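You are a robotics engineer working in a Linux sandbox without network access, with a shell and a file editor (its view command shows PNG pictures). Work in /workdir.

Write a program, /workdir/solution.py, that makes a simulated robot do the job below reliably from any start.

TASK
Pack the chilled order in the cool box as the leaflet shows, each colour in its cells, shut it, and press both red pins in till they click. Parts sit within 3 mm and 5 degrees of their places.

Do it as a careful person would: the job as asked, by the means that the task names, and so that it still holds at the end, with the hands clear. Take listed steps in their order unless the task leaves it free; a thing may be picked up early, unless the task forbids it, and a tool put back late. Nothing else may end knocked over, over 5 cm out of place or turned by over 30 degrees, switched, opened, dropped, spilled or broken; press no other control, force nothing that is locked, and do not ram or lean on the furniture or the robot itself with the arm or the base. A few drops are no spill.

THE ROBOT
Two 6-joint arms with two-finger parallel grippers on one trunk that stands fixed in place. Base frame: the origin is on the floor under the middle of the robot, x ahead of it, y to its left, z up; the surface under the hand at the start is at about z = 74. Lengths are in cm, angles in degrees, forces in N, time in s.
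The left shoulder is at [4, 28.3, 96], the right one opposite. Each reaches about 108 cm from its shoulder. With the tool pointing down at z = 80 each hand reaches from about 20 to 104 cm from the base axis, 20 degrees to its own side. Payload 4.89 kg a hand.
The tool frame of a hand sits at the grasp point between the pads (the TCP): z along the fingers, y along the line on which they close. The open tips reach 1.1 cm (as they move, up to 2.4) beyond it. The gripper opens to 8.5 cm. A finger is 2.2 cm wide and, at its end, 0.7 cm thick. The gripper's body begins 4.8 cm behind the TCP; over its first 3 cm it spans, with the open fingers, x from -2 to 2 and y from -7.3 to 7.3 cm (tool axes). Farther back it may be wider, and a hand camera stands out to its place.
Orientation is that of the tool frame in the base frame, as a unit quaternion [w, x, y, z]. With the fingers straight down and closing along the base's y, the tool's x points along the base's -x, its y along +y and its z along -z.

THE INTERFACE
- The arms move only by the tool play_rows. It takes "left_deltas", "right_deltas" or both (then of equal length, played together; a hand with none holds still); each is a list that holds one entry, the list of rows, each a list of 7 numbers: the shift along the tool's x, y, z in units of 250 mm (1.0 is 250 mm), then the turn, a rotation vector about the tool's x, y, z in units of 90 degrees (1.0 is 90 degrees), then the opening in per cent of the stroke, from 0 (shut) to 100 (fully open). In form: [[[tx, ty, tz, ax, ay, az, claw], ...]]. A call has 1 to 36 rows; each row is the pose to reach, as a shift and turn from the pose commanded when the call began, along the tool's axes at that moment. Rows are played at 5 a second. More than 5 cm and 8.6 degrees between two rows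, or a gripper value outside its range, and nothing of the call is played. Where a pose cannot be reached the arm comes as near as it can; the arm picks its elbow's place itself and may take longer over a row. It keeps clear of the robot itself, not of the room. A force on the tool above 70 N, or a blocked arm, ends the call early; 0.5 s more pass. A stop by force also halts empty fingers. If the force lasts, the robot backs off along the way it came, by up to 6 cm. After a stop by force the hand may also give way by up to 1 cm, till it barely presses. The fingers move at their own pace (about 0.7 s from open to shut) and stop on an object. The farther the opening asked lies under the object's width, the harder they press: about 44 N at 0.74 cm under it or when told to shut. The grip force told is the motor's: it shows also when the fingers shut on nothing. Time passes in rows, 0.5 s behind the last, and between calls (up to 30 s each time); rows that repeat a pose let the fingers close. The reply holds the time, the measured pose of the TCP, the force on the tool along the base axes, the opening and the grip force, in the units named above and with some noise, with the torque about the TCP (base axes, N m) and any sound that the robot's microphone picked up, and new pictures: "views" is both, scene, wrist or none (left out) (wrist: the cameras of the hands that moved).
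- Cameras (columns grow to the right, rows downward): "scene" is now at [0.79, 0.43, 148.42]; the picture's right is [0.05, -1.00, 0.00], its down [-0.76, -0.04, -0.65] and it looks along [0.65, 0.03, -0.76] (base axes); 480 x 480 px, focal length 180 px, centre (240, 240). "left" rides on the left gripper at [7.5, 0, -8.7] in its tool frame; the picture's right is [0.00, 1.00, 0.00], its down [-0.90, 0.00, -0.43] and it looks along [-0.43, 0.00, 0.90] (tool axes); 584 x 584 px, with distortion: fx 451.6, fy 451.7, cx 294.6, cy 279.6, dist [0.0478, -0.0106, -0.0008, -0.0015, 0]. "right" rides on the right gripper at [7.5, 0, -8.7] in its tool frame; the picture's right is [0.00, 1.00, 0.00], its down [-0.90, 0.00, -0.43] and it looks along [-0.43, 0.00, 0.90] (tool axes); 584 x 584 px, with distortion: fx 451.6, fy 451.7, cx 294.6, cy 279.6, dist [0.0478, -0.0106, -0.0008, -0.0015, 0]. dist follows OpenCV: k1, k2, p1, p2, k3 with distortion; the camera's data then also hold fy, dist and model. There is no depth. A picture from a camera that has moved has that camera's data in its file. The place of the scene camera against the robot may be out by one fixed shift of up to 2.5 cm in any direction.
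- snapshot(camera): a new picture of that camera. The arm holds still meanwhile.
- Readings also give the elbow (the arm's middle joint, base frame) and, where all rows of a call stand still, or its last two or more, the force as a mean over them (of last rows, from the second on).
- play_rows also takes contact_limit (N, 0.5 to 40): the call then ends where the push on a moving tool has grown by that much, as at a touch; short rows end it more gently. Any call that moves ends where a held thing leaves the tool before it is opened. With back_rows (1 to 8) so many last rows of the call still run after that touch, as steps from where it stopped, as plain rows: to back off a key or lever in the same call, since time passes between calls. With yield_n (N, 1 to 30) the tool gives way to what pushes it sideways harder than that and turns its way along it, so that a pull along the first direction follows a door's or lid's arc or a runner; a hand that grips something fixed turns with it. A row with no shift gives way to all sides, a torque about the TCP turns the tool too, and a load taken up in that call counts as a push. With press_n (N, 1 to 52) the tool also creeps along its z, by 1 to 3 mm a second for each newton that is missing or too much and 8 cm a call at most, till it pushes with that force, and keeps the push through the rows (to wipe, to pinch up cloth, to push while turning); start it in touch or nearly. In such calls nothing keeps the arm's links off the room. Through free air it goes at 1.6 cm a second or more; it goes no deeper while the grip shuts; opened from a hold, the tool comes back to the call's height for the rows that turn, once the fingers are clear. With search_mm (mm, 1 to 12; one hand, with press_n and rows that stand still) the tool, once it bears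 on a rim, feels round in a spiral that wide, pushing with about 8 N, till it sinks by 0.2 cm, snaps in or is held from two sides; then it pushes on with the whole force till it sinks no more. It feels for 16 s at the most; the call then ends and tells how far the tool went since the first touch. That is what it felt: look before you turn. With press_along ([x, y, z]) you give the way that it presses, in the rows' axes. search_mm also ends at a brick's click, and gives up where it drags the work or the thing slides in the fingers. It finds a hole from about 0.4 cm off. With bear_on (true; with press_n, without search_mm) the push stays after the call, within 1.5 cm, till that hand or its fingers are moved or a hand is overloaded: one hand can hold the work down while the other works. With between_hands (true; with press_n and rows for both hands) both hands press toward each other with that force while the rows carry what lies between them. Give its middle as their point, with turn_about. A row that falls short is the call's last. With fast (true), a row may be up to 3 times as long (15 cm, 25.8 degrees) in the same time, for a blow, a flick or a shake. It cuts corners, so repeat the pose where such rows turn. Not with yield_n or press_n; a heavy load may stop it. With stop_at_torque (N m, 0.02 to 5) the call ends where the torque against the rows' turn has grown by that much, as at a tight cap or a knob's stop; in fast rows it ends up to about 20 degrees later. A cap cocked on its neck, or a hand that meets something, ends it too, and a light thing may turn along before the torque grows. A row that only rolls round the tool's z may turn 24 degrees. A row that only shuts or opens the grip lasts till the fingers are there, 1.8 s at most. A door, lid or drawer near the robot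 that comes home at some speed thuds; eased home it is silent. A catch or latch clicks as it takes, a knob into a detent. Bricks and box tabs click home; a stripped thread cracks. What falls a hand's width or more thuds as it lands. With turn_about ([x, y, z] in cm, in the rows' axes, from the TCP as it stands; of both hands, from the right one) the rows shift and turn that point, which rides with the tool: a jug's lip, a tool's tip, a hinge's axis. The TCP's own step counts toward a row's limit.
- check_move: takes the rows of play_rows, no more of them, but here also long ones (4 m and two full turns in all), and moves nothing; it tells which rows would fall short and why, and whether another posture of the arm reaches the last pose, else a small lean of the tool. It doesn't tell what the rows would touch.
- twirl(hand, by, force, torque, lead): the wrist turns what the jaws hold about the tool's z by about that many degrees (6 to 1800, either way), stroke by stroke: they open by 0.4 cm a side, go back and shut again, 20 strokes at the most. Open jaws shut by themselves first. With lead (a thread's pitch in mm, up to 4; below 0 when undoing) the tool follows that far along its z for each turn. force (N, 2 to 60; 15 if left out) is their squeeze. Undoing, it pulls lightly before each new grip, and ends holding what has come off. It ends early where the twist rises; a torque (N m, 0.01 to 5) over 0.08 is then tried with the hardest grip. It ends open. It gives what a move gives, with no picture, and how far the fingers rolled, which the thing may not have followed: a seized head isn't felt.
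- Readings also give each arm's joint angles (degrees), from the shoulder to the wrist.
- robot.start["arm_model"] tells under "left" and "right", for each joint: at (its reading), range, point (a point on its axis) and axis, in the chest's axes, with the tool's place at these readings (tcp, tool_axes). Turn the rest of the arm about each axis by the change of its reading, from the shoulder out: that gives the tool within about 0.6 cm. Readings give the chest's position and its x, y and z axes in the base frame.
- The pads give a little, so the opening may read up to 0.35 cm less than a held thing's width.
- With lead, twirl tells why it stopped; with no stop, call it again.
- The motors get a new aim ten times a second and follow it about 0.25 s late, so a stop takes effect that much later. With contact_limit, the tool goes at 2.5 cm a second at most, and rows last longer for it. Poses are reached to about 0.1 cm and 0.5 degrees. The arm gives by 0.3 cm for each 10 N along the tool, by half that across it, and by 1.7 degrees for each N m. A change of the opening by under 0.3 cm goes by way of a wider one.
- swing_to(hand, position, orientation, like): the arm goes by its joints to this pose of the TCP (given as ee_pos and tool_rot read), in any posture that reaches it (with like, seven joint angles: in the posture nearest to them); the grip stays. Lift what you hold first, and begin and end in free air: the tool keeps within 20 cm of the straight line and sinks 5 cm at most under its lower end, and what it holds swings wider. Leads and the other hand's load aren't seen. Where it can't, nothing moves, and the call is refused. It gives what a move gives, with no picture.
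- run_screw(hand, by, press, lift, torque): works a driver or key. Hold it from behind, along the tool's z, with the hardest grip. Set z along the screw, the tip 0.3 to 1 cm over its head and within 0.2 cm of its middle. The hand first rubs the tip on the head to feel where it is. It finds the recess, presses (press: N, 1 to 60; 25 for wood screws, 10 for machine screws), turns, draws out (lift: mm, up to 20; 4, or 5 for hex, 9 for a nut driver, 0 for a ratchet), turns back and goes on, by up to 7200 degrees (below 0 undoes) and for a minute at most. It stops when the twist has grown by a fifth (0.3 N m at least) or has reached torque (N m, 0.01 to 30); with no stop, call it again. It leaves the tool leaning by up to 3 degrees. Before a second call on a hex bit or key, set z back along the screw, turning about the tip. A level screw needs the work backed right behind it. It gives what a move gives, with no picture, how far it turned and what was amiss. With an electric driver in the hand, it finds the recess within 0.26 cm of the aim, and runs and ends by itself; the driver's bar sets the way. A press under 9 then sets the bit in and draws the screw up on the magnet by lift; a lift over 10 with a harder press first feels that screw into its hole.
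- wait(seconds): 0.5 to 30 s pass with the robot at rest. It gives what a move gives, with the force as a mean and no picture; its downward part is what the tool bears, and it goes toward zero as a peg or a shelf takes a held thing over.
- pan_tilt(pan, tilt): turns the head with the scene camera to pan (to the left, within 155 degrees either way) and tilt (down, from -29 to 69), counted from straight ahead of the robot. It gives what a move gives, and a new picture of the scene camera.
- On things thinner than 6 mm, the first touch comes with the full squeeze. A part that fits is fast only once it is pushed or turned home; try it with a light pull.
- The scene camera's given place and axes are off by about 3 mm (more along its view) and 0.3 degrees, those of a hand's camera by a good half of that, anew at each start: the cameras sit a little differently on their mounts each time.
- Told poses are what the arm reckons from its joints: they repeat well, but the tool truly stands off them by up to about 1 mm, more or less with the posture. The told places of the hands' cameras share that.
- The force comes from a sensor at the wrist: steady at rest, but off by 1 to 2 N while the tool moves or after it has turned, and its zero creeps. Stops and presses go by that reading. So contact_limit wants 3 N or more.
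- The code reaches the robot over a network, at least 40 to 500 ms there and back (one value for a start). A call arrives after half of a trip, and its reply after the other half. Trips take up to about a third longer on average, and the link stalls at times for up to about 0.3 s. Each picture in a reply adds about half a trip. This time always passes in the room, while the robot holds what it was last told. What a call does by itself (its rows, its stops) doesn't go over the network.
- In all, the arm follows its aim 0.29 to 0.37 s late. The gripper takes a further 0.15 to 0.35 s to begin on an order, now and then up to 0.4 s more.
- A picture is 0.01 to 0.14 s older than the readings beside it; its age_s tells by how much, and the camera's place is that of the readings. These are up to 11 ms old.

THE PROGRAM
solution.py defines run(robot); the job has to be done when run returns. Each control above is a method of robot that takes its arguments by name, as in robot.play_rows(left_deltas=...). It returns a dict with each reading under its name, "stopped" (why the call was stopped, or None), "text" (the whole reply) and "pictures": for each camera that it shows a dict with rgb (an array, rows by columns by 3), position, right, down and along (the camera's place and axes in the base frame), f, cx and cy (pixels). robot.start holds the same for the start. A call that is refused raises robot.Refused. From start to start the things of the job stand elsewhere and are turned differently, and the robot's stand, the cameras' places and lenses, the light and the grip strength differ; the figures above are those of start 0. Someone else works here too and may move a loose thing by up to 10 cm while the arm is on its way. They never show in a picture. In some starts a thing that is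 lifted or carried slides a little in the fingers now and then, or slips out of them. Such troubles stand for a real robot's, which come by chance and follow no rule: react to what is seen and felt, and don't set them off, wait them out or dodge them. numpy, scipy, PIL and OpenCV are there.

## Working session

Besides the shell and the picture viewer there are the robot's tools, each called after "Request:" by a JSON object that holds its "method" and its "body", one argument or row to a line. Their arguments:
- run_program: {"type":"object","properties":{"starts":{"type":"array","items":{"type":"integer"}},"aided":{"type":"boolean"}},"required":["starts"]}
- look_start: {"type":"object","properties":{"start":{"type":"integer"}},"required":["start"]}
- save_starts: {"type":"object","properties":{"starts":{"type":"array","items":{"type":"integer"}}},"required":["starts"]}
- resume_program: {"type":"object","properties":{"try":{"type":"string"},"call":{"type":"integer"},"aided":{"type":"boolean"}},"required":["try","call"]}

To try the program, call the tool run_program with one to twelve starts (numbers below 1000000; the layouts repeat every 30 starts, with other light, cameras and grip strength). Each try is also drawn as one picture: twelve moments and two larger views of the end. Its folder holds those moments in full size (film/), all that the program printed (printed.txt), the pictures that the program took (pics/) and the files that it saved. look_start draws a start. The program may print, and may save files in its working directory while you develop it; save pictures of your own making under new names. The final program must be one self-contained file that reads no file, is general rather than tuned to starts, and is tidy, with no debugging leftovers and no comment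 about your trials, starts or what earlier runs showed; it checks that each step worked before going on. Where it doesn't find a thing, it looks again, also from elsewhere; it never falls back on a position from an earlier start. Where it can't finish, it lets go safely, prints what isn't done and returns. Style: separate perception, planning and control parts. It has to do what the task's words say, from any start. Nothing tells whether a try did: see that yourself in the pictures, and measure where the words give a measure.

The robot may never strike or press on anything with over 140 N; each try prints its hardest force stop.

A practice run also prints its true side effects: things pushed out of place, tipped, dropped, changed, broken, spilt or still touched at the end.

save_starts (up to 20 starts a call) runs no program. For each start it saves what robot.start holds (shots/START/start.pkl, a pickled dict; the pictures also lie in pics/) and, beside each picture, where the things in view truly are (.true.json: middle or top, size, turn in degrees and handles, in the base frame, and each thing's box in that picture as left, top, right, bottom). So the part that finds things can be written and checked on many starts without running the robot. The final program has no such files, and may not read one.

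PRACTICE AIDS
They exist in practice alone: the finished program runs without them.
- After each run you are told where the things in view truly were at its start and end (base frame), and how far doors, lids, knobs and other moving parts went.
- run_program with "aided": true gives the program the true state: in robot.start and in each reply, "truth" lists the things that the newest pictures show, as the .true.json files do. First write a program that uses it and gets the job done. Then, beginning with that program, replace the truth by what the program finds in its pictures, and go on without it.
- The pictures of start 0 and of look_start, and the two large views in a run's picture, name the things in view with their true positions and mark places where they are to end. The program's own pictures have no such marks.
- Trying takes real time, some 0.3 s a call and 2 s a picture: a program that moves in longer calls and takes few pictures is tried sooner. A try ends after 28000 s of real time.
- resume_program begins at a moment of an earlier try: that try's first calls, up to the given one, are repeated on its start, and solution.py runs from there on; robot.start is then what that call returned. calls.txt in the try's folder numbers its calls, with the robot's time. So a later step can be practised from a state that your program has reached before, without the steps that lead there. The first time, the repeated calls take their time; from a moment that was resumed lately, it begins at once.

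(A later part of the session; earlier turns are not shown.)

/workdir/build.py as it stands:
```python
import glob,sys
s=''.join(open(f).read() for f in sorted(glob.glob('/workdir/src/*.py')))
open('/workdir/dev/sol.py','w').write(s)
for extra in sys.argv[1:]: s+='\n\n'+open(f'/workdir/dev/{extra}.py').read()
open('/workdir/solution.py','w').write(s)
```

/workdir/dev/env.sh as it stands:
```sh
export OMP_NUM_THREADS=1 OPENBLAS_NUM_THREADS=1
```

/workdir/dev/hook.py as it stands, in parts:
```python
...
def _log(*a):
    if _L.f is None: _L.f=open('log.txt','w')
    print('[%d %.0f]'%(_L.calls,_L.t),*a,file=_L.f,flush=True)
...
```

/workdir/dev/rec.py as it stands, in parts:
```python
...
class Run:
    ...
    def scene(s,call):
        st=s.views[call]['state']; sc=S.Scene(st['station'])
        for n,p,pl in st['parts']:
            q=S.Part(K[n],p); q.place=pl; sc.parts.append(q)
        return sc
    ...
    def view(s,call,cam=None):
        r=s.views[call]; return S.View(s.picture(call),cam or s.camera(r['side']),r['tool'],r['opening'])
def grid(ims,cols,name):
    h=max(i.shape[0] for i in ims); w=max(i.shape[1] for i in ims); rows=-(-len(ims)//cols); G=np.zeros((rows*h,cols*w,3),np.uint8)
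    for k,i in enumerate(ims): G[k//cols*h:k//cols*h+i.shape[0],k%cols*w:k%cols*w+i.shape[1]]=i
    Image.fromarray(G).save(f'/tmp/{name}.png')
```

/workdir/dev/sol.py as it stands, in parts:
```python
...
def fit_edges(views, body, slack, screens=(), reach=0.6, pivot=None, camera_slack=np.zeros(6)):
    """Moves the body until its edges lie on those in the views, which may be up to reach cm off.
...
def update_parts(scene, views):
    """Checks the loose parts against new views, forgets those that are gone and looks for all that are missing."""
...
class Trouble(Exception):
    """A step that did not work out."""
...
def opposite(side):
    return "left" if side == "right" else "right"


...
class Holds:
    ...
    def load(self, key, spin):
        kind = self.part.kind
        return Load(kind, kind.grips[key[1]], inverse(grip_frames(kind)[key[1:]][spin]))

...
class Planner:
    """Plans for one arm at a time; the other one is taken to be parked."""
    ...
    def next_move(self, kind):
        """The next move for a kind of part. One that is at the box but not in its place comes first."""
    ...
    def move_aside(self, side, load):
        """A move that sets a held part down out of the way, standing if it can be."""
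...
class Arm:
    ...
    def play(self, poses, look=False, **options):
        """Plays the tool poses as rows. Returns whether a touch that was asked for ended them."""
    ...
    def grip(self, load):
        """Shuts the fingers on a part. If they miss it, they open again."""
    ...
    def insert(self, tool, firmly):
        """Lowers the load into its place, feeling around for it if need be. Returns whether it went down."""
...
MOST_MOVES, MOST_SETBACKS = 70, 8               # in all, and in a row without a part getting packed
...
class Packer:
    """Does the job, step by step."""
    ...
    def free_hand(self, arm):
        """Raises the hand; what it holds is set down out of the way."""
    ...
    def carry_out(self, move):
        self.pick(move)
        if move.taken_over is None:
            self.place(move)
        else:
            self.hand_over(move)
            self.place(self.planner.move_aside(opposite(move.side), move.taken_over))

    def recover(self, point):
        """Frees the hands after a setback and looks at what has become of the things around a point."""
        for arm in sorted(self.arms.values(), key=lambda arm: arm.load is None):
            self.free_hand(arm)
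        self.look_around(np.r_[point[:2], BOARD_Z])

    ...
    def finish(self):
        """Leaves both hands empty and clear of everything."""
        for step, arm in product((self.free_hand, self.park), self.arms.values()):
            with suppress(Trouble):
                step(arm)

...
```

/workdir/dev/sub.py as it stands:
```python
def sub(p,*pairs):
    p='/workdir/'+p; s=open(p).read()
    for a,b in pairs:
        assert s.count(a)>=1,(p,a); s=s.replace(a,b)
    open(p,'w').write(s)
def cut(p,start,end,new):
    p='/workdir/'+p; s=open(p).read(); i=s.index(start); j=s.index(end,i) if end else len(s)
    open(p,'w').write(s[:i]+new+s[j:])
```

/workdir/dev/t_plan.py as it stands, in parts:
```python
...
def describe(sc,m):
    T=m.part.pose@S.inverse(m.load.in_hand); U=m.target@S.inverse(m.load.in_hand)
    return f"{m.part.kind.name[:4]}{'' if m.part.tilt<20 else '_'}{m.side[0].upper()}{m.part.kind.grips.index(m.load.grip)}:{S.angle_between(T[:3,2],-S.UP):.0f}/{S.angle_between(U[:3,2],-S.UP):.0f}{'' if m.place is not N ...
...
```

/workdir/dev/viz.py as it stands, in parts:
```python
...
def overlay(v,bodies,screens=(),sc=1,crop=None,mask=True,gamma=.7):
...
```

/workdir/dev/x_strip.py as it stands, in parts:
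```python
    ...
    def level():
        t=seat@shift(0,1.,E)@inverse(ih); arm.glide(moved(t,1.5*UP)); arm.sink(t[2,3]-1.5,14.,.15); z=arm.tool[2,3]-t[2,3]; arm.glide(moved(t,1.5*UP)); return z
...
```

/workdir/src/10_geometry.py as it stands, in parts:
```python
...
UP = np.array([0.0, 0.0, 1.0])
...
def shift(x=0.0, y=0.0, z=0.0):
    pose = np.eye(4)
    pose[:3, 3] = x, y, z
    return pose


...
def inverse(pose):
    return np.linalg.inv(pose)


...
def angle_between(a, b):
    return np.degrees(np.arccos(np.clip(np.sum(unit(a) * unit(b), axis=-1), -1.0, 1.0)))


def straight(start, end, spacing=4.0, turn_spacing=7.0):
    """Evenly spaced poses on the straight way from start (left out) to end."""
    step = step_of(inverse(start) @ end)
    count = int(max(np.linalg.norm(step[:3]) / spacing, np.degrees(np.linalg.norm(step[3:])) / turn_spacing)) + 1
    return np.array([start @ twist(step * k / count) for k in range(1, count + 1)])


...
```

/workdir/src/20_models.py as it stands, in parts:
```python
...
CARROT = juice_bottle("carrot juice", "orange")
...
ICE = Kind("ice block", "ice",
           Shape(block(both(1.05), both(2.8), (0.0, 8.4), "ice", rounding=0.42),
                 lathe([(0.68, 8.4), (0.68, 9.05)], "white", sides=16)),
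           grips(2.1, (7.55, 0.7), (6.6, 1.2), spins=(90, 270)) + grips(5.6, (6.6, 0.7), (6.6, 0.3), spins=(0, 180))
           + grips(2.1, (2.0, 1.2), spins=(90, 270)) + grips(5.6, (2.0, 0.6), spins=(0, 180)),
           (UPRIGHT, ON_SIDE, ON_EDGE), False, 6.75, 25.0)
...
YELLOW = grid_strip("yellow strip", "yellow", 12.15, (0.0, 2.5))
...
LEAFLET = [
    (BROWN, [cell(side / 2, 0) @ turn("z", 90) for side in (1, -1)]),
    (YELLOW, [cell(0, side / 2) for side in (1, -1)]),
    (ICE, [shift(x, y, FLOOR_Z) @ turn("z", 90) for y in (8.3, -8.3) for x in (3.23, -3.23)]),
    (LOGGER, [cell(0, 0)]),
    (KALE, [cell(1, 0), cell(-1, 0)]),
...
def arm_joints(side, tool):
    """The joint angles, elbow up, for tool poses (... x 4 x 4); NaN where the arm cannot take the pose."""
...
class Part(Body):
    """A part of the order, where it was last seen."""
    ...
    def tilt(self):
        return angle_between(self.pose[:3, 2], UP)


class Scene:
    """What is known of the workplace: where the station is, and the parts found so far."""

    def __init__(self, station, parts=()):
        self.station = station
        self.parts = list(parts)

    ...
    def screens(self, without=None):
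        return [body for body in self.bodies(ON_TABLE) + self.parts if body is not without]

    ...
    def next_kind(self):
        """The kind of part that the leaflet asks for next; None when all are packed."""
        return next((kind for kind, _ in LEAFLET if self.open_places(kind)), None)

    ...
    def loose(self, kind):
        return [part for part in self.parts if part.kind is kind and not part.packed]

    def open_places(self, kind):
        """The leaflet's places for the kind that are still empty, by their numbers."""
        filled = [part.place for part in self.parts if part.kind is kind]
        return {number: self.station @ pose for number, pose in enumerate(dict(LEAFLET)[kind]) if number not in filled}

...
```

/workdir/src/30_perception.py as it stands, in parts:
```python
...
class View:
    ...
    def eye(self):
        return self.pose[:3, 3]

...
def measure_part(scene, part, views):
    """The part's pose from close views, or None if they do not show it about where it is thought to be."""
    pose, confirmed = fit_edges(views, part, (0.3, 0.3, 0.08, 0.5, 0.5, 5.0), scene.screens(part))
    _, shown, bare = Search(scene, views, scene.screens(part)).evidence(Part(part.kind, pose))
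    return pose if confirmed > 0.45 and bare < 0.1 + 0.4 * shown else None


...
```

```bash
cd /workdir && . dev/env.sh && cat > dev/t_x.py <<'E'
from rec import *; from t_plan import describe; import time
R=Run('010_start7')
V=[R.view(c) for c in (63,64,65)]
sc=R.scene(63); S.update_parts(sc,V)
P=S.Planner(sc)
for i in range(3):
    t=time.time()
    m=P.next_move(S.YELLOW); print(describe(sc,m),time.time()-t,m.target[:3],m.taken_over is not None)
    if m.taken_over:
        print(S.arm_joints(m.side,m.delivery),S.arm_joints(S.opposite(m.side),m.target@S.inverse(m.taken_over.in_hand)))
        sc.parts.remove(m.part); m2=P.move_aside(S.opposite(m.side),m.taken_over); print(describe(sc,m2)); break
    m.part.pose=m.target; m.part.place=m.place
E
cd dev && python3 t_x.py
cat > x_flat.py <<'E'
def test(p):
    p.recover(p.arms['left'].tool[:3,3])
    for i in range(5):
        if p.scene.next_kind() is not YELLOW: break
        m=p.planner.next_move(YELLOW); p.carry_out(m)
    p.finish()
E
cd .. && python3 dev/resume.py 010_start7 62 x_flat; sed -n 60,64p runs/010_start7/calls.txt | cut -c1-150
```

```text
yellL0:0/0 0.2409229278564453 [[-1.    0.    0.   69.3 ]
 [-0.   -1.    0.   14.11]
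 [ 0.    0.    1.   76.8 ]] False
yell_R3:15/47>>lie 1.8321430683135986 [[  0.5   -0.61  -0.61  65.  ]
 [  0.87   0.35   0.35   0.  ]
 [  0.    -0.71   0.71 105.  ]] True
[  8.26  30.54  64.03  65.74  51.23 124.17] [ 22.59  11.06 107.41 163.22  84.76  84.74]
yellL0:0/0>>up
state from view 58
60 177.1 s play_rows
61 180.1 s play_rows
62 181.2 s play_rows
63 183.0 s play_rows
64 185.2 s play_rows
```

Request:
{"method": "resume_program", "body": {
  "try": "010_start7",
  "call": 62,
  "aided": true
}}

```text
start 7: the program ran to its end; ended at 316 s after 47 calls; force stops 0; side effects: none; picture: runs/012_start7/film.png
truly, at the start (base frame, cm): cool box lid middle [59.0, 43.6, 78.8], turned -158.0 degrees; ice block middle [41.0, -1.2, 75.0], turned -180.0 degrees; ice block middle [40.0, 17.3, 75.0], turned 23.0 degrees; ice block middle [41.3, -8.1, 78.5], turned 113.0 degrees; ice block middle [57.0, -5.8, 79.7], turned -89.0 degrees; brown grid strip middle [55.3, 20.5, 77.7], turned -90.0 degrees; yellow grid strip middle [55.3, 4.0, 77.7], turned -90.0 degrees; brown grid strip middle [50.3, 20.5, 77.7], turned -90.0 degrees; yellow grid strip middle [50.3, 4.0, 77.7], turned -90.0 degrees; carrot juice bottle middle [38.9, -21.5, 75.8], turned -87.0 degrees; kale juice bottle middle [82.8, -15.3, 78.4], turned -14.0 degrees; carrot juice bottle middle [73.0, -36.4, 78.4], turned 9.0 degrees; beet juice bottle middle [51.4, -30.7, 79.6], turned -62.0 degrees; temperature logger middle [73.1, -20.4, 79.5], turned 42.0 degrees; beet juice bottle middle [76.9, -14.2, 79.6], turned -83.0 degrees; carrot juice bottle middle [60.9, -34.5, 78.4], turned -15.0 degrees
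truly, at the end (base frame, cm): cool box lid middle [59.0, 43.6, 78.8], turned -158.0 degrees; ice block middle [41.0, -1.2, 75.0], turned -180.0 degrees; ice block middle [40.0, 17.3, 75.0], turned 23.0 degrees; ice block middle [41.3, -8.1, 78.5], turned 113.0 degrees; ice block middle [57.0, -5.8, 79.7], turned -89.0 degrees; brown grid strip middle [71.5, 12.0, 79.3], turned -90.0 degrees; yellow grid strip middle [69.4, 14.1, 79.3], turned 0.0 degrees; brown grid strip middle [67.3, 12.0, 79.3], turned -90.0 degrees; yellow grid strip middle [69.4, 9.9, 79.3], turned 0.0 degrees; carrot juice bottle middle [38.9, -21.5, 75.8], turned -87.0 degrees; kale juice bottle middle [82.8, -15.3, 78.4], turned -14.0 degrees; carrot juice bottle middle [73.0, -36.4, 78.4], turned 9.0 degrees; beet juice bottle middle [51.4, -30.7, 79.6], turned -62.0 degrees; temperature logger middle [73.1, -20.4, 79.5], turned 42.0 degrees; beet juice bottle middle [76.9, -14.2, 79.6], turned -83.0 degrees; carrot juice bottle middle [60.9, -34.5, 78.4], turned -15.0 degrees
```

```bash
cd /workdir && cut -c1-230 runs/012_start7/log.txt
```

```text
[0 0] recover [-18.01  -7.65  91.87]
[3 188] update 3 views 1.5s missing [] gone [('yellow strip', array([-18.97,  -8.01,  77.7 ]))] new [('yellow strip', array([-16.63,  -7.92,  76.53]), 98)]
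[3 188] pick yellow strip left at[-13.99  -8.    77.71] tilt0 grip0 slant0/0 -> 0 [ 0.   2.1 76.8]
[4 194]    measure_part q1.00 d(0.09 0.02 0.01|-0.0 0.2 0.1)
[5 196]    measure_part q0.94 d(0.00 -0.00 0.00|-0.0 0.2 -0.0)
[6 198]    . l 8 {'contact_limit': 5.0} [55.45  4.04 80.89] F [ 0.6 -0.2 -0.4] M [0.03 0.09 0.  ] w 1.56 0.0 
[8 203] place w0.27
[9 206]    load foot [ 0.   -0.02 -0.04] angle 0.1
[9 206]    measure_landmark q0.98 d(0.08 0.02 0.01|0.0 0.0 -0.0)
[10 208] insert to [69.37 14.13 82.44] from [69.34 14.14 88.91]
[11 215]    . l 31 {'contact_limit': 5.0} [69.33 14.1  82.48] F [ 0.  -0.1  0.8] M [-0.02  0.   -0.03] w 0.27 32.6 stopped in row 30 (left hand): TOUCH
[12 216]    . l 5 {'contact_limit': 11.0} [69.34 14.1  82.48] F [0.4 0.3 1.1] M [-0.03  0.04 -0.01] w 0.27 32.8 stopped in row 5 (left hand): TOUCH
[14 220]    is_seated q0.98 d(0.01 0.02 0.09|-0.0 0.0 0.1)
[14 220] pick yellow strip right at[-16.63  -7.92  76.53] tilt98 grip1 slant8/45 -> None [ -4.3  -12.01 105.  ]
[16 230]    measure_part q0.85 d(0.02 -0.01 -0.02|0.0 -0.1 0.2)
[17 232]    measure_part q0.81 d(-0.02 -0.01 -0.06|-0.0 -0.0 -0.0)
[18 234]    . r 7 {'contact_limit': 5.0} [52.92  9.66 77.94] F [-0.7 -0.3 -0.5] M [ 0.04 -0.08 -0.01] w 6.33 0.0 
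[20 239] hand_over [ 65.   0. 105.]
[22 249]    measure_offered q0.79 d(0.18 0.03 0.07|6.0 4.5 -0.7)
[24 254]    . l 7 {'contact_limit': 5.0} [ 62.9    2.92 109.38] F [-0.4 -0.1 -0.1] M [ 0.01 -0.03  0.  ] w 2.97 0.1 
[28 263] place w0.27
[30 273]    load foot [-0.02 -0.    0.02] angle 0.1
[30 273]    measure_landmark q0.59 d(0.12 -0.02 0.00|0.0 0.0 -0.0)
[31 275] insert to [50.3   4.   80.78] from [50.32  4.03 83.78]
[32 279]    . l 17 {'contact_limit': 5.0} [50.3   4.   80.85] F [ 0.1 -0.2  1.4] M [0.05 0.03 0.  ] w 0.27 32.7 stopped in row 15 (left hand): TOUCH
[33 281]    . l 5 {'contact_limit': 11.0} [50.32  3.98 80.83] F [ 0.2 -0.1  0.2] M [ 0.02 -0.01 -0.01] w 0.27 33.2 stopped in row 5 (left hand): TOUCH
[35 284] pick yellow strip left at[-19.   -8.   77.7] tilt0 grip0 slant0/0 -> 1 [ 0.  -2.1 76.8]
[36 286]    measure_part q0.99 d(0.07 -0.01 -0.00|-0.0 0.1 0.0)
[37 288]    measure_part q0.97 d(0.01 -0.01 0.00|-0.1 -0.1 -0.0)
[38 290]    . l 8 {'contact_limit': 5.0} [50.34  3.98 80.78] F [-0.2 -0.2  0.2] M [ 0.05 -0.05 -0.01] w 1.59 0.0 
[40 295] place w0.27
[41 299]    load foot [ 0.   -0.02  0.07] angle 0.1
[41 299]    measure_landmark q0.95 d(0.08 0.03 0.00|0.0 0.0 0.0)
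[42 300] insert to [69.38  9.95 82.33] from [69.36  9.88 88.8 ]
[43 307]    . l 31 {'contact_limit': 5.0} [69.4   9.97 82.37] F [-0.3  0.1  1.9] M [-0.03  0.09 -0.02] w 0.27 32.5 stopped in row 30 (left hand): TOUCH
[44 309]    . l 5 {'contact_limit': 11.0} [69.41  9.97 82.35] F [0.2 0.2 0.4] M [-0.02  0.03  0.01] w 0.27 32.3 stopped in row 5 (left hand): TOUCH
[46 312]    is_seated q0.99 d(0.13 0.03 0.07|-0.2 0.9 -0.0)
[47 316] END
```

View /workdir/runs/012_start7/film.png

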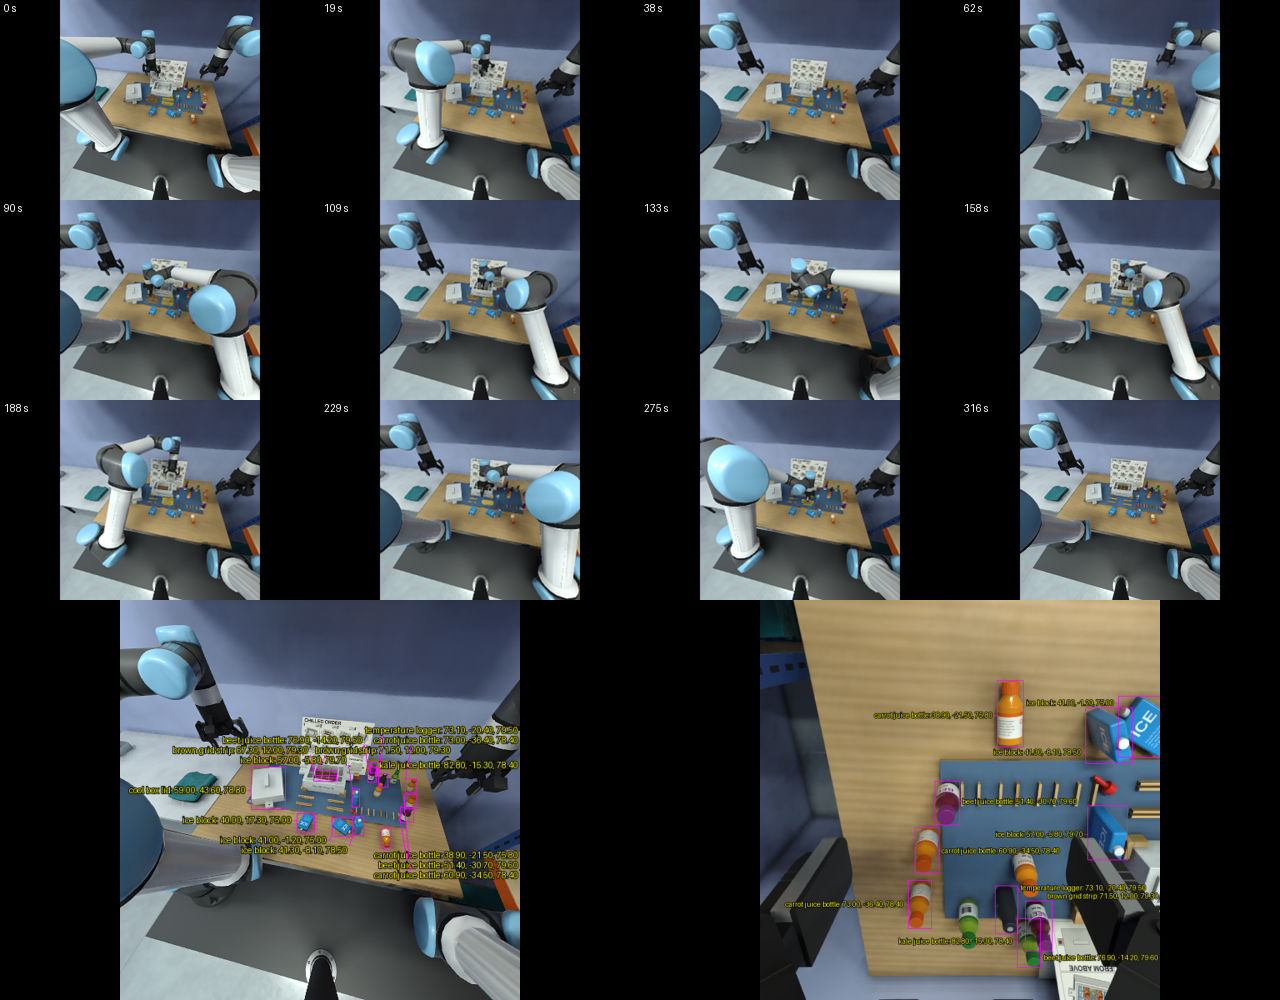

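```bash
cd /workdir && . dev/env.sh && cat > dev/t_x.py <<'E'
from rec import *; import time
R=Run('012_start7')
print({c:[(t['centre'],t['tilt']) for t in T if 'yellow' in t['name']] for c,T in R.truth.items() if c<18})
V=[R.view(c) for c in (1,2,3)]; W=[R.view(c) for c in (16,17)]
sc=R.scene(16); p=sc.loose(S.YELLOW)[0]
for vs in (V,W[:1],W):
  for sl in ((0.3, 0.3, 0.08, 0.5, 0.5, 5.0),S.PROPPED_SLACK):
    pose,q=S.fit_edges(vs,p,sl,sc.screens(p)); r=S.Part(p.kind,pose); print(len(vs),q,r.middle,r.tilt)
grid([overlay(v,[p],sc.screens(),sc=1.5,crop=400,mask=False) for v in V+W],3,'x')
E
cd dev; python3 t_x.py
```

```text
{1: [([55.4, 4.0, 77.7], 1), ([52.7, 4.0, 76.5], 90)], 2: [([55.4, 4.0, 77.7], 1), ([52.7, 4.0, 76.5], 90)], 3: [([55.4, 4.0, 77.7], 1), ([52.7, 4.0, 76.5], 90)], 4: [([55.4, 4.0, 77.7], 1), ([52.7, 4.0, 76.5], 90)], 5: [([55.4, 4.0, 77.7], 1), ([52.7, 4.0, 76.5], 90)], 9: [([69.3, 14.1, 88.7], 0), ([52.6, 4.0, 76.5], 90)], 14: [([69.3, 14.1, 79.3], 0), ([52.6, 4.0, 76.5], 90)], 16: [([69.3, 14.1, 79.3], 0), ([52.6, 4.0, 76.5], 90)], 17: [([69.3, 14.1, 79.3], 0), ([52.6, 4.0, 76.5], 90)]}
3 0.7230040184101862 [52.67  4.08 76.54] 97.71867974545195
3 0.7134536852604215 [52.67  4.08 76.53] 97.05566507359507
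1 0.8544700157746437 [52.69  4.07 76.51] 97.70842600216582
1 0.9424372743529034 [52.67  4.07 76.54] 90.83644890799334
2 0.8101169880016058 [52.66  4.06 76.45] 97.72797524908856
2 0.9184598679563715 [52.64  4.06 76.52] 90.46236990329312
```

View /tmp/x.png

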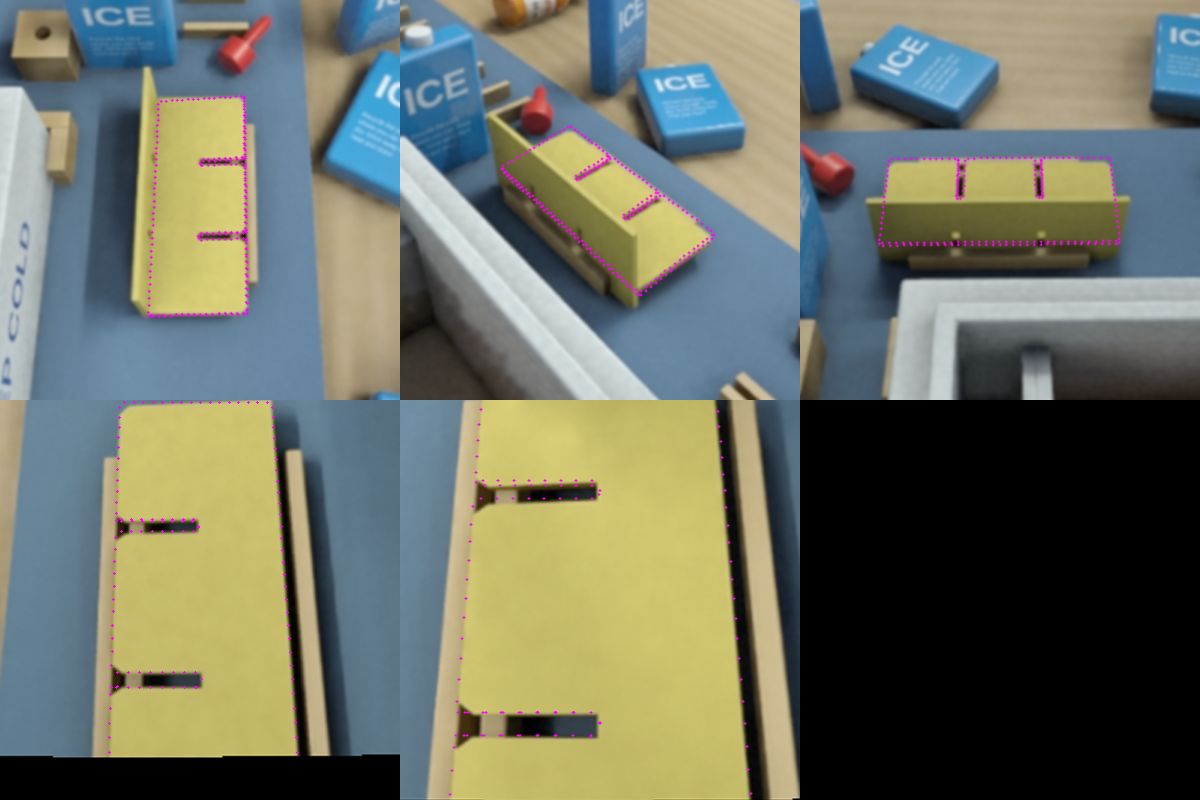

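```bash
cd /workdir && . dev/env.sh && cat > /tmp/e2.py <<'E'
import sys; sys.path.insert(0,'/workdir/dev')
from sub import *
sub('src/20_models.py',('''        return angle_between(self.pose[:3, 2], UP)
''','''        return angle_between(self.pose[:3, 2], UP)

    @property
    def is_askew(self):
        """Whether it neither stands nor lies level."""
        if self.kind.is_round:
            return 2.0 < self.tilt % 90.0 < 88.0
        return angle_between(np.abs(self.pose[2, :3]), np.eye(3)).min() > 2.0
'''))
sub('src/30_perception.py',("""    pose, confirmed = fit_edges(views, part, (0.3, 0.3, 0.08, 0.5, 0.5, 5.0), scene.screens(part))
""","""    slack = (0.3, 0.3, 0.15, 5.0, 5.0, 5.0) if part.is_askew else (0.3, 0.3, 0.08, 0.5, 0.5, 5.0)
    pose, confirmed = fit_edges(views, part, slack, scene.screens(part))
"""))
E
python3 /tmp/e2.py
cat > dev/drop.py <<'E'
# ---- dev only: let chosen parts fall, to practise the recovery
_pick0=Packer.pick; _rng=None; _plan=None
def _pick1(s,m):
    global _rng,_plan
    if _rng is None:
        _rng=np.random.default_rng(int(abs(s.scene.station[0,3]*1000+s.scene.station[1,3]*77))); _plan={k:[int(_rng.integers(len(P)))] for k,P in LEAFLET}
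        _plan[ICE].append((_plan[ICE][0]+2)%4); _plan[CARROT].append((_plan[CARROT][0]+2)%4)
    k=m.part.kind; n=sum(p.packed for p in s.scene.parts if p.kind is k)
    if n not in _plan[k]: return _pick0(s,m)
    arm=s.arms[m.side]; g=arm.glide
    def glide(*c,**kw):
        if arm.load is None: return g(*c,**kw)
        _plan[k].remove(n); W=np.vstack([straight(a,b,1.2) for a,b in zip((arm.tool,*c),c)]); h=_rng.uniform(4,11)
        W=W[:max(2,int(np.sum(W[:,2,3]<arm.tool[2,3]+h)))]; _log('DROP',k.name,'h%.1f'%(W[-1][2,3]-arm.tool[2,3]))
        w=arm.load.grip.width; arm.play(W[:-1]); arm.load=None; arm.opening=min(w+1.5,8.5); arm.play([W[-1]]*4); raise Trouble('it was let fall')
    arm.glide=glide
    try: _pick0(s,m)
    finally: del arm.glide
Packer.pick=_pick1
_pack0=Packer.pack; MOST_MOVES=120; MOST_SETBACKS=5
def _pack1(s):
    for i in range(4):
        try: return _pack0(s)
        except Trouble as e:
            k=s.scene.next_kind(); _log('GIVEUP',k.name,e); print('GIVEUP',k.name,e)
            for a in s.arms.values(): s.free_hand(a)
            L=s.scene.loose(k); num=list(s.scene.open_places(k))[0]
            if not L: L=[Part(k,shift(0,0,-50))]; s.scene.parts+=L
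            L[0].place=num
Packer.pack=_pack1
E
python3 build.py hook drop && python3 -c "import solution"
```

```text
(no output)
```

Request:
{"method": "run_program", "body": {
  "starts": [3,11,13,14],
  "aided": true
}}

```text
start 3: the program ran to its end; ended at 1966 s after 567 calls; force stops 2, the hardest at 80 N; side effects: none; picture: runs/013_start3/film.png
truly, at the start (base frame, cm): cool box lid middle [76.3, 41.7, 78.8], turned 179.0 degrees; ice block middle [57.2, -23.0, 78.5], turned 134.0 degrees; ice block middle [85.2, -38.2, 76.8], turned -170.0 degrees; ice block middle [66.0, -37.1, 78.5], turned 53.0 degrees; ice block middle [69.4, -30.2, 79.7], turned 159.0 degrees; brown grid strip middle [70.3, 20.5, 77.7], turned -90.0 degrees; yellow grid strip middle [70.3, 4.0, 77.7], turned -90.0 degrees; brown grid strip middle [65.3, 20.5, 77.7], turned -90.0 degrees; yellow grid strip middle [65.3, 4.0, 77.7], turned -90.0 degrees; carrot juice bottle middle [98.6, -24.2, 78.4], turned -113.0 degrees; kale juice bottle middle [54.1, -8.9, 75.8], turned 90.0 degrees; carrot juice bottle middle [91.5, -17.8, 79.6], turned -159.0 degrees; beet juice bottle middle [72.6, -5.7, 79.6], turned 83.0 degrees; temperature logger middle [78.9, -36.1, 78.3], turned 60.0 degrees; beet juice bottle middle [93.3, -30.7, 79.6], turned 162.0 degrees; carrot juice bottle middle [77.7, -30.5, 79.6], turned 0.0 degrees
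truly, at the end (base frame, cm): cool box lid middle [84.3, 12.0, 86.4], turned 90.0 degrees; brown grid strip middle [63.7, 7.5, 78.8], turned 5.0 degrees; yellow grid strip middle [60.4, 7.3, 78.4], turned -176.0 degrees; seal pin middle [73.1, -16.5, 77.2], turned 51.0 degrees; seal pin middle [84.3, -1.8, 83.5], turned 69.0 degrees; labelled carton middle [33.0, -65.0, 94.5], turned 178.0 degrees
Looking again, as it was let fall.
Looking again, as the brown strip slipped out of the fingers.
Looking again, as the yellow strip slipped out of the fingers.
Looking again, as it was let fall.
Looking again, as the yellow strip did not go down into its place.
Looking again, as the yellow strip did not go down into its place.
Looking again, as the left arm stopped: stopped in row 6 (left hand): the force on the tool passed its limit at 70 N (the readings are from after the stop); the commanded pose is now the measured one.
Looking again, as it was let fall.
Looking again, as the ice block slipped out of the fingers.
Looking again, as it was let fall.
Looking again, as it was let fall.
Looking again, as it was let fall.
Looking again, as the kale juice slipped out of the fingers.
Looking again, as it was let fall.
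Looking again, as it was let fall.
Looking again, as it was let fall.
Looking again, as it was let fall.
Looking again, as the fingers met something on the way to the pin.
Looking again, as the fingers met something on the way to the pin.
Looking again, as it was let fall.
Looking again, as no hand can get at the pin.
Looking again, as no hand can get at the pin.
Looking again, as no hand can get at the pin.
GIVEUP pin no hand can get at the pin
Giving up, as no hand can get at a pin. Not done: 1 x pin to press.

start 11: the program ran to its end; ended at 1375 s after 461 calls; force stops 0; side effects: none; picture: runs/013_start11/film.png
truly, at the start (base frame, cm): cool box lid middle [63.9, 30.3, 78.8], turned -100.0 degrees; ice block middle [57.7, -36.3, 79.7], turned 2.0 degrees; ice block middle [40.6, -43.7, 75.0], turned 99.0 degrees; ice block middle [52.4, -49.7, 78.5], turned -83.0 degrees; ice block middle [43.1, -11.5, 78.5], turned 108.0 degrees; brown grid strip middle [55.3, 5.5, 77.7], turned -90.0 degrees; yellow grid strip middle [55.3, -11.0, 77.7], turned -90.0 degrees; brown grid strip middle [50.3, 5.5, 77.7], turned -90.0 degrees; yellow grid strip middle [50.3, -11.0, 77.7], turned -90.0 degrees; carrot juice bottle middle [67.8, -38.5, 79.6], turned 2.0 degrees; kale juice bottle middle [71.5, -24.5, 79.6], turned 63.0 degrees; carrot juice bottle middle [62.7, -31.1, 79.6], turned -104.0 degrees; beet juice bottle middle [75.8, -36.4, 79.6], turned -74.0 degrees; temperature logger middle [42.2, -22.8, 78.3], turned 167.0 degrees; beet juice bottle middle [63.9, -52.0, 78.4], turned -116.0 degrees; carrot juice bottle middle [78.5, -48.9, 78.4], turned 47.0 degrees
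truly, at the end (base frame, cm): cool box lid middle [69.3, -3.0, 86.4], turned 90.0 degrees; seal pin middle [69.4, -16.7, 83.5], turned 1.0 degrees
Looking again, as it was let fall.
Looking again, as it was let fall.
Looking again, as it was let fall.
Looking again, as it was let fall.
Looking again, as it was let fall.
Looking again, as it was let fall.
Looking again, as it was let fall.
Looking again, as it was let fall.
Looking again, as it was let fall.
Looking again, as it was let fall.
Looking again, as it was let fall.
The order is packed, the lid is on and both pins are home.

start 13: the program ran to its end; ended at 1288 s after 392 calls; force stops 0; side effects: none; picture: runs/013_start13/film.png
truly, at the start (base frame, cm): cool box lid middle [77.4, 30.2, 78.8], turned 94.0 degrees; ice block middle [78.5, -49.2, 78.5], turned 81.0 degrees; ice block middle [68.7, -50.0, 78.5], turned -93.0 degrees; ice block middle [52.6, -37.0, 78.5], turned 53.0 degrees; ice block middle [87.5, -50.6, 78.5], turned -80.0 degrees; brown grid strip middle [65.3, 5.5, 77.7], turned -90.0 degrees; yellow grid strip middle [65.3, -11.0, 77.7], turned -90.0 degrees; brown grid strip middle [60.3, 5.5, 77.7], turned -90.0 degrees; yellow grid strip middle [60.3, -11.0, 77.7], turned -90.0 degrees; carrot juice bottle middle [82.8, -44.0, 79.6], turned -79.0 degrees; kale juice bottle middle [82.8, -31.1, 79.6], turned -32.0 degrees; carrot juice bottle middle [50.3, -14.2, 75.8], turned 92.0 degrees; beet juice bottle middle [94.4, -31.3, 78.4], turned -152.0 degrees; temperature logger middle [62.3, -51.0, 78.3], turned -17.0 degrees; beet juice bottle middle [53.1, -44.4, 78.4], turned 25.0 degrees; carrot juice bottle middle [87.6, -37.5, 79.6],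 turned -101.0 degrees
truly, at the end (base frame, cm): cool box lid middle [79.3, -3.0, 86.4], turned 90.0 degrees; seal pin middle [79.4, -16.7, 84.5], turned 40.0 degrees; seal pin middle [79.3, 10.9, 84.5], turned 58.0 degrees
Looking again, as it was let fall.
Looking again, as it was let fall.
Looking again, as it was let fall.
Looking again, as it was let fall.
Looking again, as it was let fall.
Looking again, as it was let fall.
Looking again, as it was let fall.
Looking again, as it was let fall.
Looking again, as it was let fall.
Looking again, as it was let fall.
Looking again, as it was let fall.
Giving up, as the right hand has no room. Not done: 2 x pin to press.

start 14: the program ran to its end; ended at 1277 s after 437 calls; force stops 0; side effects: none; picture: runs/013_start14/film.png
truly, at the start (base frame, cm): cool box lid middle [66.0, 40.6, 78.8], turned 165.0 degrees; ice block middle [62.4, -13.5, 79.7], turned 130.0 degrees; ice block middle [63.8, -31.3, 79.7], turned -117.0 degrees; ice block middle [74.3, -23.6, 79.7], turned -16.0 degrees; ice block middle [47.1, -16.8, 78.5], turned 7.0 degrees; brown grid strip middle [60.3, 15.5, 77.7], turned -90.0 degrees; yellow grid strip middle [60.3, -1.0, 77.7], turned -90.0 degrees; brown grid strip middle [55.3, 15.5, 77.7], turned -90.0 degrees; yellow grid strip middle [55.3, -1.0, 77.7], turned -90.0 degrees; carrot juice bottle middle [61.0, -38.9, 78.4], turned 7.0 degrees; kale juice bottle middle [67.0, -20.5, 79.6], turned 162.0 degrees; carrot juice bottle middle [93.1, -37.0, 75.8], turned -90.0 degrees; beet juice bottle middle [78.1, -30.4, 79.6], turned 149.0 degrees; temperature logger middle [55.8, -39.0, 78.3], turned -171.0 degrees; beet juice bottle middle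 [88.8, -27.6, 78.4], turned -120.0 degrees; carrot juice bottle middle [77.3, -41.1, 78.4], turned 99.0 degrees
truly, at the end (base frame, cm): cool box lid middle [74.4, 7.0, 86.4], turned 90.0 degrees; seal pin middle [74.3, -6.8, 83.5], turned 117.0 degrees; seal pin middle [74.4, 20.8, 83.5], turned -75.0 degrees
Looking again, as it was let fall.
Looking again, as it was let fall.
Looking again, as it was let fall.
Looking again, as it was let fall.
Looking again, as the kale juice is not where it was.
Looking again, as it was let fall.
Looking again, as it was let fall.
Looking again, as the kale juice slipped out of the fingers.
Looking again, as it was let fall.
Looking again, as the beet juice slipped out of the fingers.
Looking again, as it was let fall.
Looking again, as it was let fall.
Looking again, as it was let fall.
Looking again, as it was let fall.
The order is packed, the lid is on and both pins are home.
```

```bash
cd /workdir && for s in 3 11 13 14; do echo "== $s"; grep -E "DROP|TROUBLE|GIVEUP|update|hand_over|let_go|Traceback" runs/013_start$s/log.txt | sed 's/array//g; s/ missing \[\]//; s/it was let fall/-/' | grep -v "TROUBLE.* -$" | cut -c1-210; done
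```

```text
== 3
[24 91] update 21 views 39.4s gone [] new []
[29 137] DROP brown strip h7.5
[34 150] update 3 views 0.2s gone [] new [('brown strip', ([-18.92,   8.67,  77.73]), 0)]
[56 215] TROUBLE place the brown strip slipped out of the fingers
[59 225] update 3 views 1.2s gone [] new [('brown strip', ([-5.75,  6.24, 83.8 ]), 89)]
[64 242] hand_over [ 45.   0. 105.]
[102 375] TROUBLE pick the yellow strip slipped out of the fingers
[106 386] update 3 views 0.2s gone [] new [('yellow strip', ([-18.87,  -7.93,  77.72]), 0)]
[121 431] DROP yellow strip h6.4
[127 446] update 3 views 0.2s gone [] new [('yellow strip', ([-13.94,  -7.89,  77.76]), 0)]
[150 529] TROUBLE place the yellow strip did not go down into its place
[166 575] update 3 views 0.1s gone [] new []
[190 679] TROUBLE place the yellow strip did not go down into its place
[192 686] TROUBLE place the right arm stopped: stopped in row 5 (right hand): the force on the tool passed its limit at 80 N (the readings are from after the stop); the commanded pose is now the measured one
[193 688] let_go 
[201 714] update 3 views 0.7s missing ['yellow strip'] gone [] new []
[209 739] update 11 views 2.4s gone [] new [('yellow strip', ([-24.3 ,  -4.81,  78.33]), 90)]
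[212 755] TROUBLE pick the left arm stopped: stopped in row 6 (left hand): the force on the tool passed its limit at 70 N (the readings are from after the stop); the commanded pose is now the measured one
[217 774] update 3 views 2.2s gone [('yellow strip', ([-24.18,  -4.81,  78.3 ]))] new [('yellow strip', ([-33.07,   1.39,  76.44]), 0)]
[232 825] DROP ice block h6.4
[237 840] update 3 views 0.2s gone [] new [('ice block', ([-36.02, -43.63,  76.79]), 90)]
[254 896] TROUBLE pick the ice block slipped out of the fingers
[258 906] update 3 views 1.0s gone [] new [('ice block', ([-18.44, -49.15,  78.51]), 0)]
[273 961] DROP ice block h7.5
[279 976] update 3 views 1.8s gone [] new [('ice block', ([-34.6 , -45.63,  76.79]), 90)]
[329 1165] DROP temperature logger h8.6
[334 1180] update 3 views 0.2s gone [] new [('temperature logger', ([ -8.77, -55.42,  75.75]), 90)]
[370 1314] DROP kale juice h3.0
[376 1331] update 3 views 0.2s gone [] new [('kale juice', ([-30.25, -24.82,  75.72]), 90)]
[381 1351] TROUBLE pick the kale juice slipped out of the fingers
[384 1361] update 3 views 0.2s gone [] new [('kale juice', ([-30.03, -25.13,  75.73]), 90)]
[420 1483] DROP beet juice h4.2
[425 1495] update 3 views 0.2s gone [] new [('beet juice', ([  9.01, -42.81,  79.52]), 0)]
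[439 1541] DROP carrot juice h7.6
[444 1553] update 3 views 0.2s gone [] new [('carrot juice', ([  7.14, -29.91,  79.59]), 0)]
[468 1632] DROP carrot juice h3.0
[474 1646] update 3 views 0.2s gone [] new [('carrot juice', ([ 14.12, -36.28,  78.34]), 0)]
[499 1728] DROP lid h7.6
[504 1740] update 3 views 0.3s gone [] new [('lid', ([-7.91, 29.77, 78.87]), 0)]
[518 1784] TROUBLE pick the fingers met something on the way to the pin
[522 1796] update 3 views 0.1s gone [] new []
[525 1809] TROUBLE pick the fingers met something on the way to the pin
[529 1820] update 3 views 0.1s gone [] new []
[545 1878] DROP pin h4.0
[551 1892] update 3 views 1.1s gone [] new [('pin', ([-11.08, -28.47,  77.21]), 179)]
[551 1892] TROUBLE next_move no hand can get at the pin
[554 1907] update 3 views 1.0s gone [] new [('pin', ([-11.09, -28.48,  77.18]), 179)]
[554 1907] TROUBLE next_move no hand can get at the pin
[557 1921] update 3 views 1.0s gone [] new [('pin', ([-11.06, -28.49,  77.21]), 178)]
[557 1921] TROUBLE next_move no hand can get at the pin
[560 1935] update 3 views 1.1s gone [] new [('pin', ([-11.06, -28.48,  77.19]), 179)]
[560 1935] TROUBLE next_move no hand can get at the pin
[560 1935] GIVEUP pin no hand can get at the pin
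[566 1961] TROUBLE press no hand can get at a pin
== 11
[24 78] update 21 views 21.9s gone [] new []
[44 152] DROP brown strip h5.3
[50 164] update 3 views 1.6s gone [] new [('brown strip', ([-11.78,   8.41,  77.12]), 74)]
[55 181] hand_over [ 65.   0. 105.]
[92 292] DROP yellow strip h4.1
[98 304] update 3 views 1.4s gone [] new [('yellow strip', ([-16.61,  -7.91,  76.49]), 90)]
[114 350] hand_over [ 55.   0. 105.]
[158 481] DROP ice block h6.4
[163 492] update 3 views 0.3s gone [] new [('ice block', ([-11.13, -45.88,  76.73]), 90)]
[201 617] DROP ice block h6.3
[207 630] update 3 views 0.3s gone [] new [('ice block', ([-28.4, -40.1,  75. ]), 90)]
[244 742] DROP temperature logger h9.8
[249 754] update 3 views 0.2s gone [] new [('temperature logger', ([-27.17, -19.86,  78.27]), 0)]
[263 794] DROP kale juice h7.6
[268 805] update 3 views 0.2s gone [] new [('kale juice', ([  2.29, -21.52,  79.63]), 0)]
[292 877] DROP beet juice h4.1
[298 892] update 3 views 0.2s gone [] new [('beet juice', ([ -5.33, -48.97,  78.37]), 0)]
[322 966] DROP carrot juice h8.6
[327 977] update 3 views 0.2s gone [] new [('carrot juice', ([  9.37, -45.88,  78.34]), 0)]
[351 1052] DROP carrot juice h8.6
[356 1063] update 3 views 0.2s gone [] new [('carrot juice', ([  5.64, -50.39,  75.76]), 90)]
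[403 1214] DROP lid h5.3
[408 1224] update 3 views 0.3s gone [] new [('lid', ([-5.51, 33.3 , 78.78]), 0)]
[434 1302] DROP pin h5.2
[440 1315] update 3 views 0.2s gone [] new [('pin', ([-23.23,   0.54,  76.22]), 90)]
== 13
[24 90] update 21 views 6.5s gone [] new []
[28 109] DROP brown strip h9.9
[33 122] update 3 views 0.2s gone [] new [('brown strip', ([-19.06,   8.5 ,  77.68]), 0)]
[70 239] DROP yellow strip h8.6
[75 252] update 3 views 0.2s gone [] new [('yellow strip', ([-18.92,  -8.02,  77.66]), 0)]
[102 340] DROP ice block h6.4
[107 353] update 3 views 0.3s gone [] new [('ice block', ([ -1.22, -46.62,  78.53]), 0)]
[133 434] DROP ice block h4.1
[139 449] update 3 views 0.2s gone [] new [('ice block', ([ 14.48, -46.22,  76.78]), 90)]
[177 587] DROP temperature logger h8.6
[182 600] update 3 views 0.2s gone [] new [('temperature logger', ([-23.65, -48.68,  75.78]), 90)]
[216 716] DROP kale juice h9.9
[221 728] update 3 views 0.2s gone [] new [('kale juice', ([  3.51, -28.11,  79.62]), 0)]
[235 774] DROP beet juice h4.1
[241 788] update 3 views 0.2s gone [] new [('beet juice', ([-26.14, -41.44,  78.36]), 0)]
[265 868] DROP carrot juice h6.4
[270 881] update 3 views 0.2s gone [] new [('carrot juice', ([  8.26, -34.39,  79.64]), 0)]
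[294 965] DROP carrot juice h8.6
[300 981] update 3 views 0.2s gone [] new [('carrot juice', ([-30.18, -11.24,  75.77]), 90)]
[345 1141] DROP lid h8.7
[350 1154] update 3 views 0.4s gone [] new [('lid', ([-2.  , 33.13, 78.75]), 0)]
[365 1201] DROP pin h9.9
[370 1215] update 3 views 0.2s gone [] new [('pin', ([-22.43,  12.53,  77.21]), 0)]
[391 1284] TROUBLE press the right hand has no room
== 14
[24 78] update 21 views 6.9s gone [] new []
[44 137] DROP brown strip h8.8
[49 148] update 3 views 0.2s gone [] new [('brown strip', ([-13.94,   8.71,  77.66]), 0)]
[70 208] DROP yellow strip h4.1
[76 220] update 3 views 0.2s gone [('carrot juice', ([ 18.87, -44.09,  75.8 ]))] new [('yellow strip', ([-19.04,  -8.  ,  77.7 ]), 0), ('carrot juice', ([ 17.2 , -28.63,  78.37]), 0)]
[103 294] DROP ice block h8.7
[108 305] update 3 views 1.2s gone [('carrot juice', ([ 17.22, -28.62,  78.36]))] new [('ice block', ([-22.11, -37.1 ,  76.67]), 96), ('carrot juice', ([ 18.87, -44.12,  75.77]), 90)]
[136 387] DROP ice block h7.6
[141 397] update 3 views 0.3s gone [] new [('ice block', ([ -0.01, -30.72,  79.71]), 0)]
[153 449] TROUBLE pick the kale juice is not where it was
[156 457] update 3 views 0.2s gone [] new [('kale juice', ([-27.54, -37.73,  78.38]), 0)]
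[193 567] DROP temperature logger h5.2
[198 578] update 3 views 0.2s gone [] new [('temperature logger', ([-20.54, -50.38,  75.7 ]), 90)]
[232 689] DROP kale juice h8.7
[237 700] update 3 views 0.2s gone [] new [('kale juice', ([-27.59, -37.73,  78.38]), 0)]
[242 713] TROUBLE pick the kale juice slipped out of the fingers
[245 721] update 3 views 0.2s gone [] new [('kale juice', ([-27.63, -37.71,  78.38]), 0)]
[269 789] DROP beet juice h6.5
[274 800] update 3 views 0.2s gone [] new [('beet juice', ([  3.91, -37.39,  79.57]), 0)]
[279 813] TROUBLE pick the beet juice slipped out of the fingers
[282 820] update 3 views 0.2s gone [] new [('beet juice', ([  3.83, -37.98,  79.55]), 0)]
[306 896] DROP carrot juice h7.5
[311 908] update 3 views 0.2s gone [] new [('carrot juice', ([-13.23, -45.87,  78.39]), 0)]
[335 985] DROP carrot juice h5.3
[341 997] update 3 views 0.2s gone [] new [('carrot juice', ([ 18.94, -43.79,  75.77]), 90)]
[366 1074] DROP lid h7.6
[371 1085] update 3 views 0.4s gone [] new [('lid', ([-8.48, 33.62, 78.77]), 0)]
[387 1129] DROP pin h5.3
[393 1142] update 3 views 0.2s gone [] new [('pin', ([ -3.64, -47.46,  75.01]), 90)]
```

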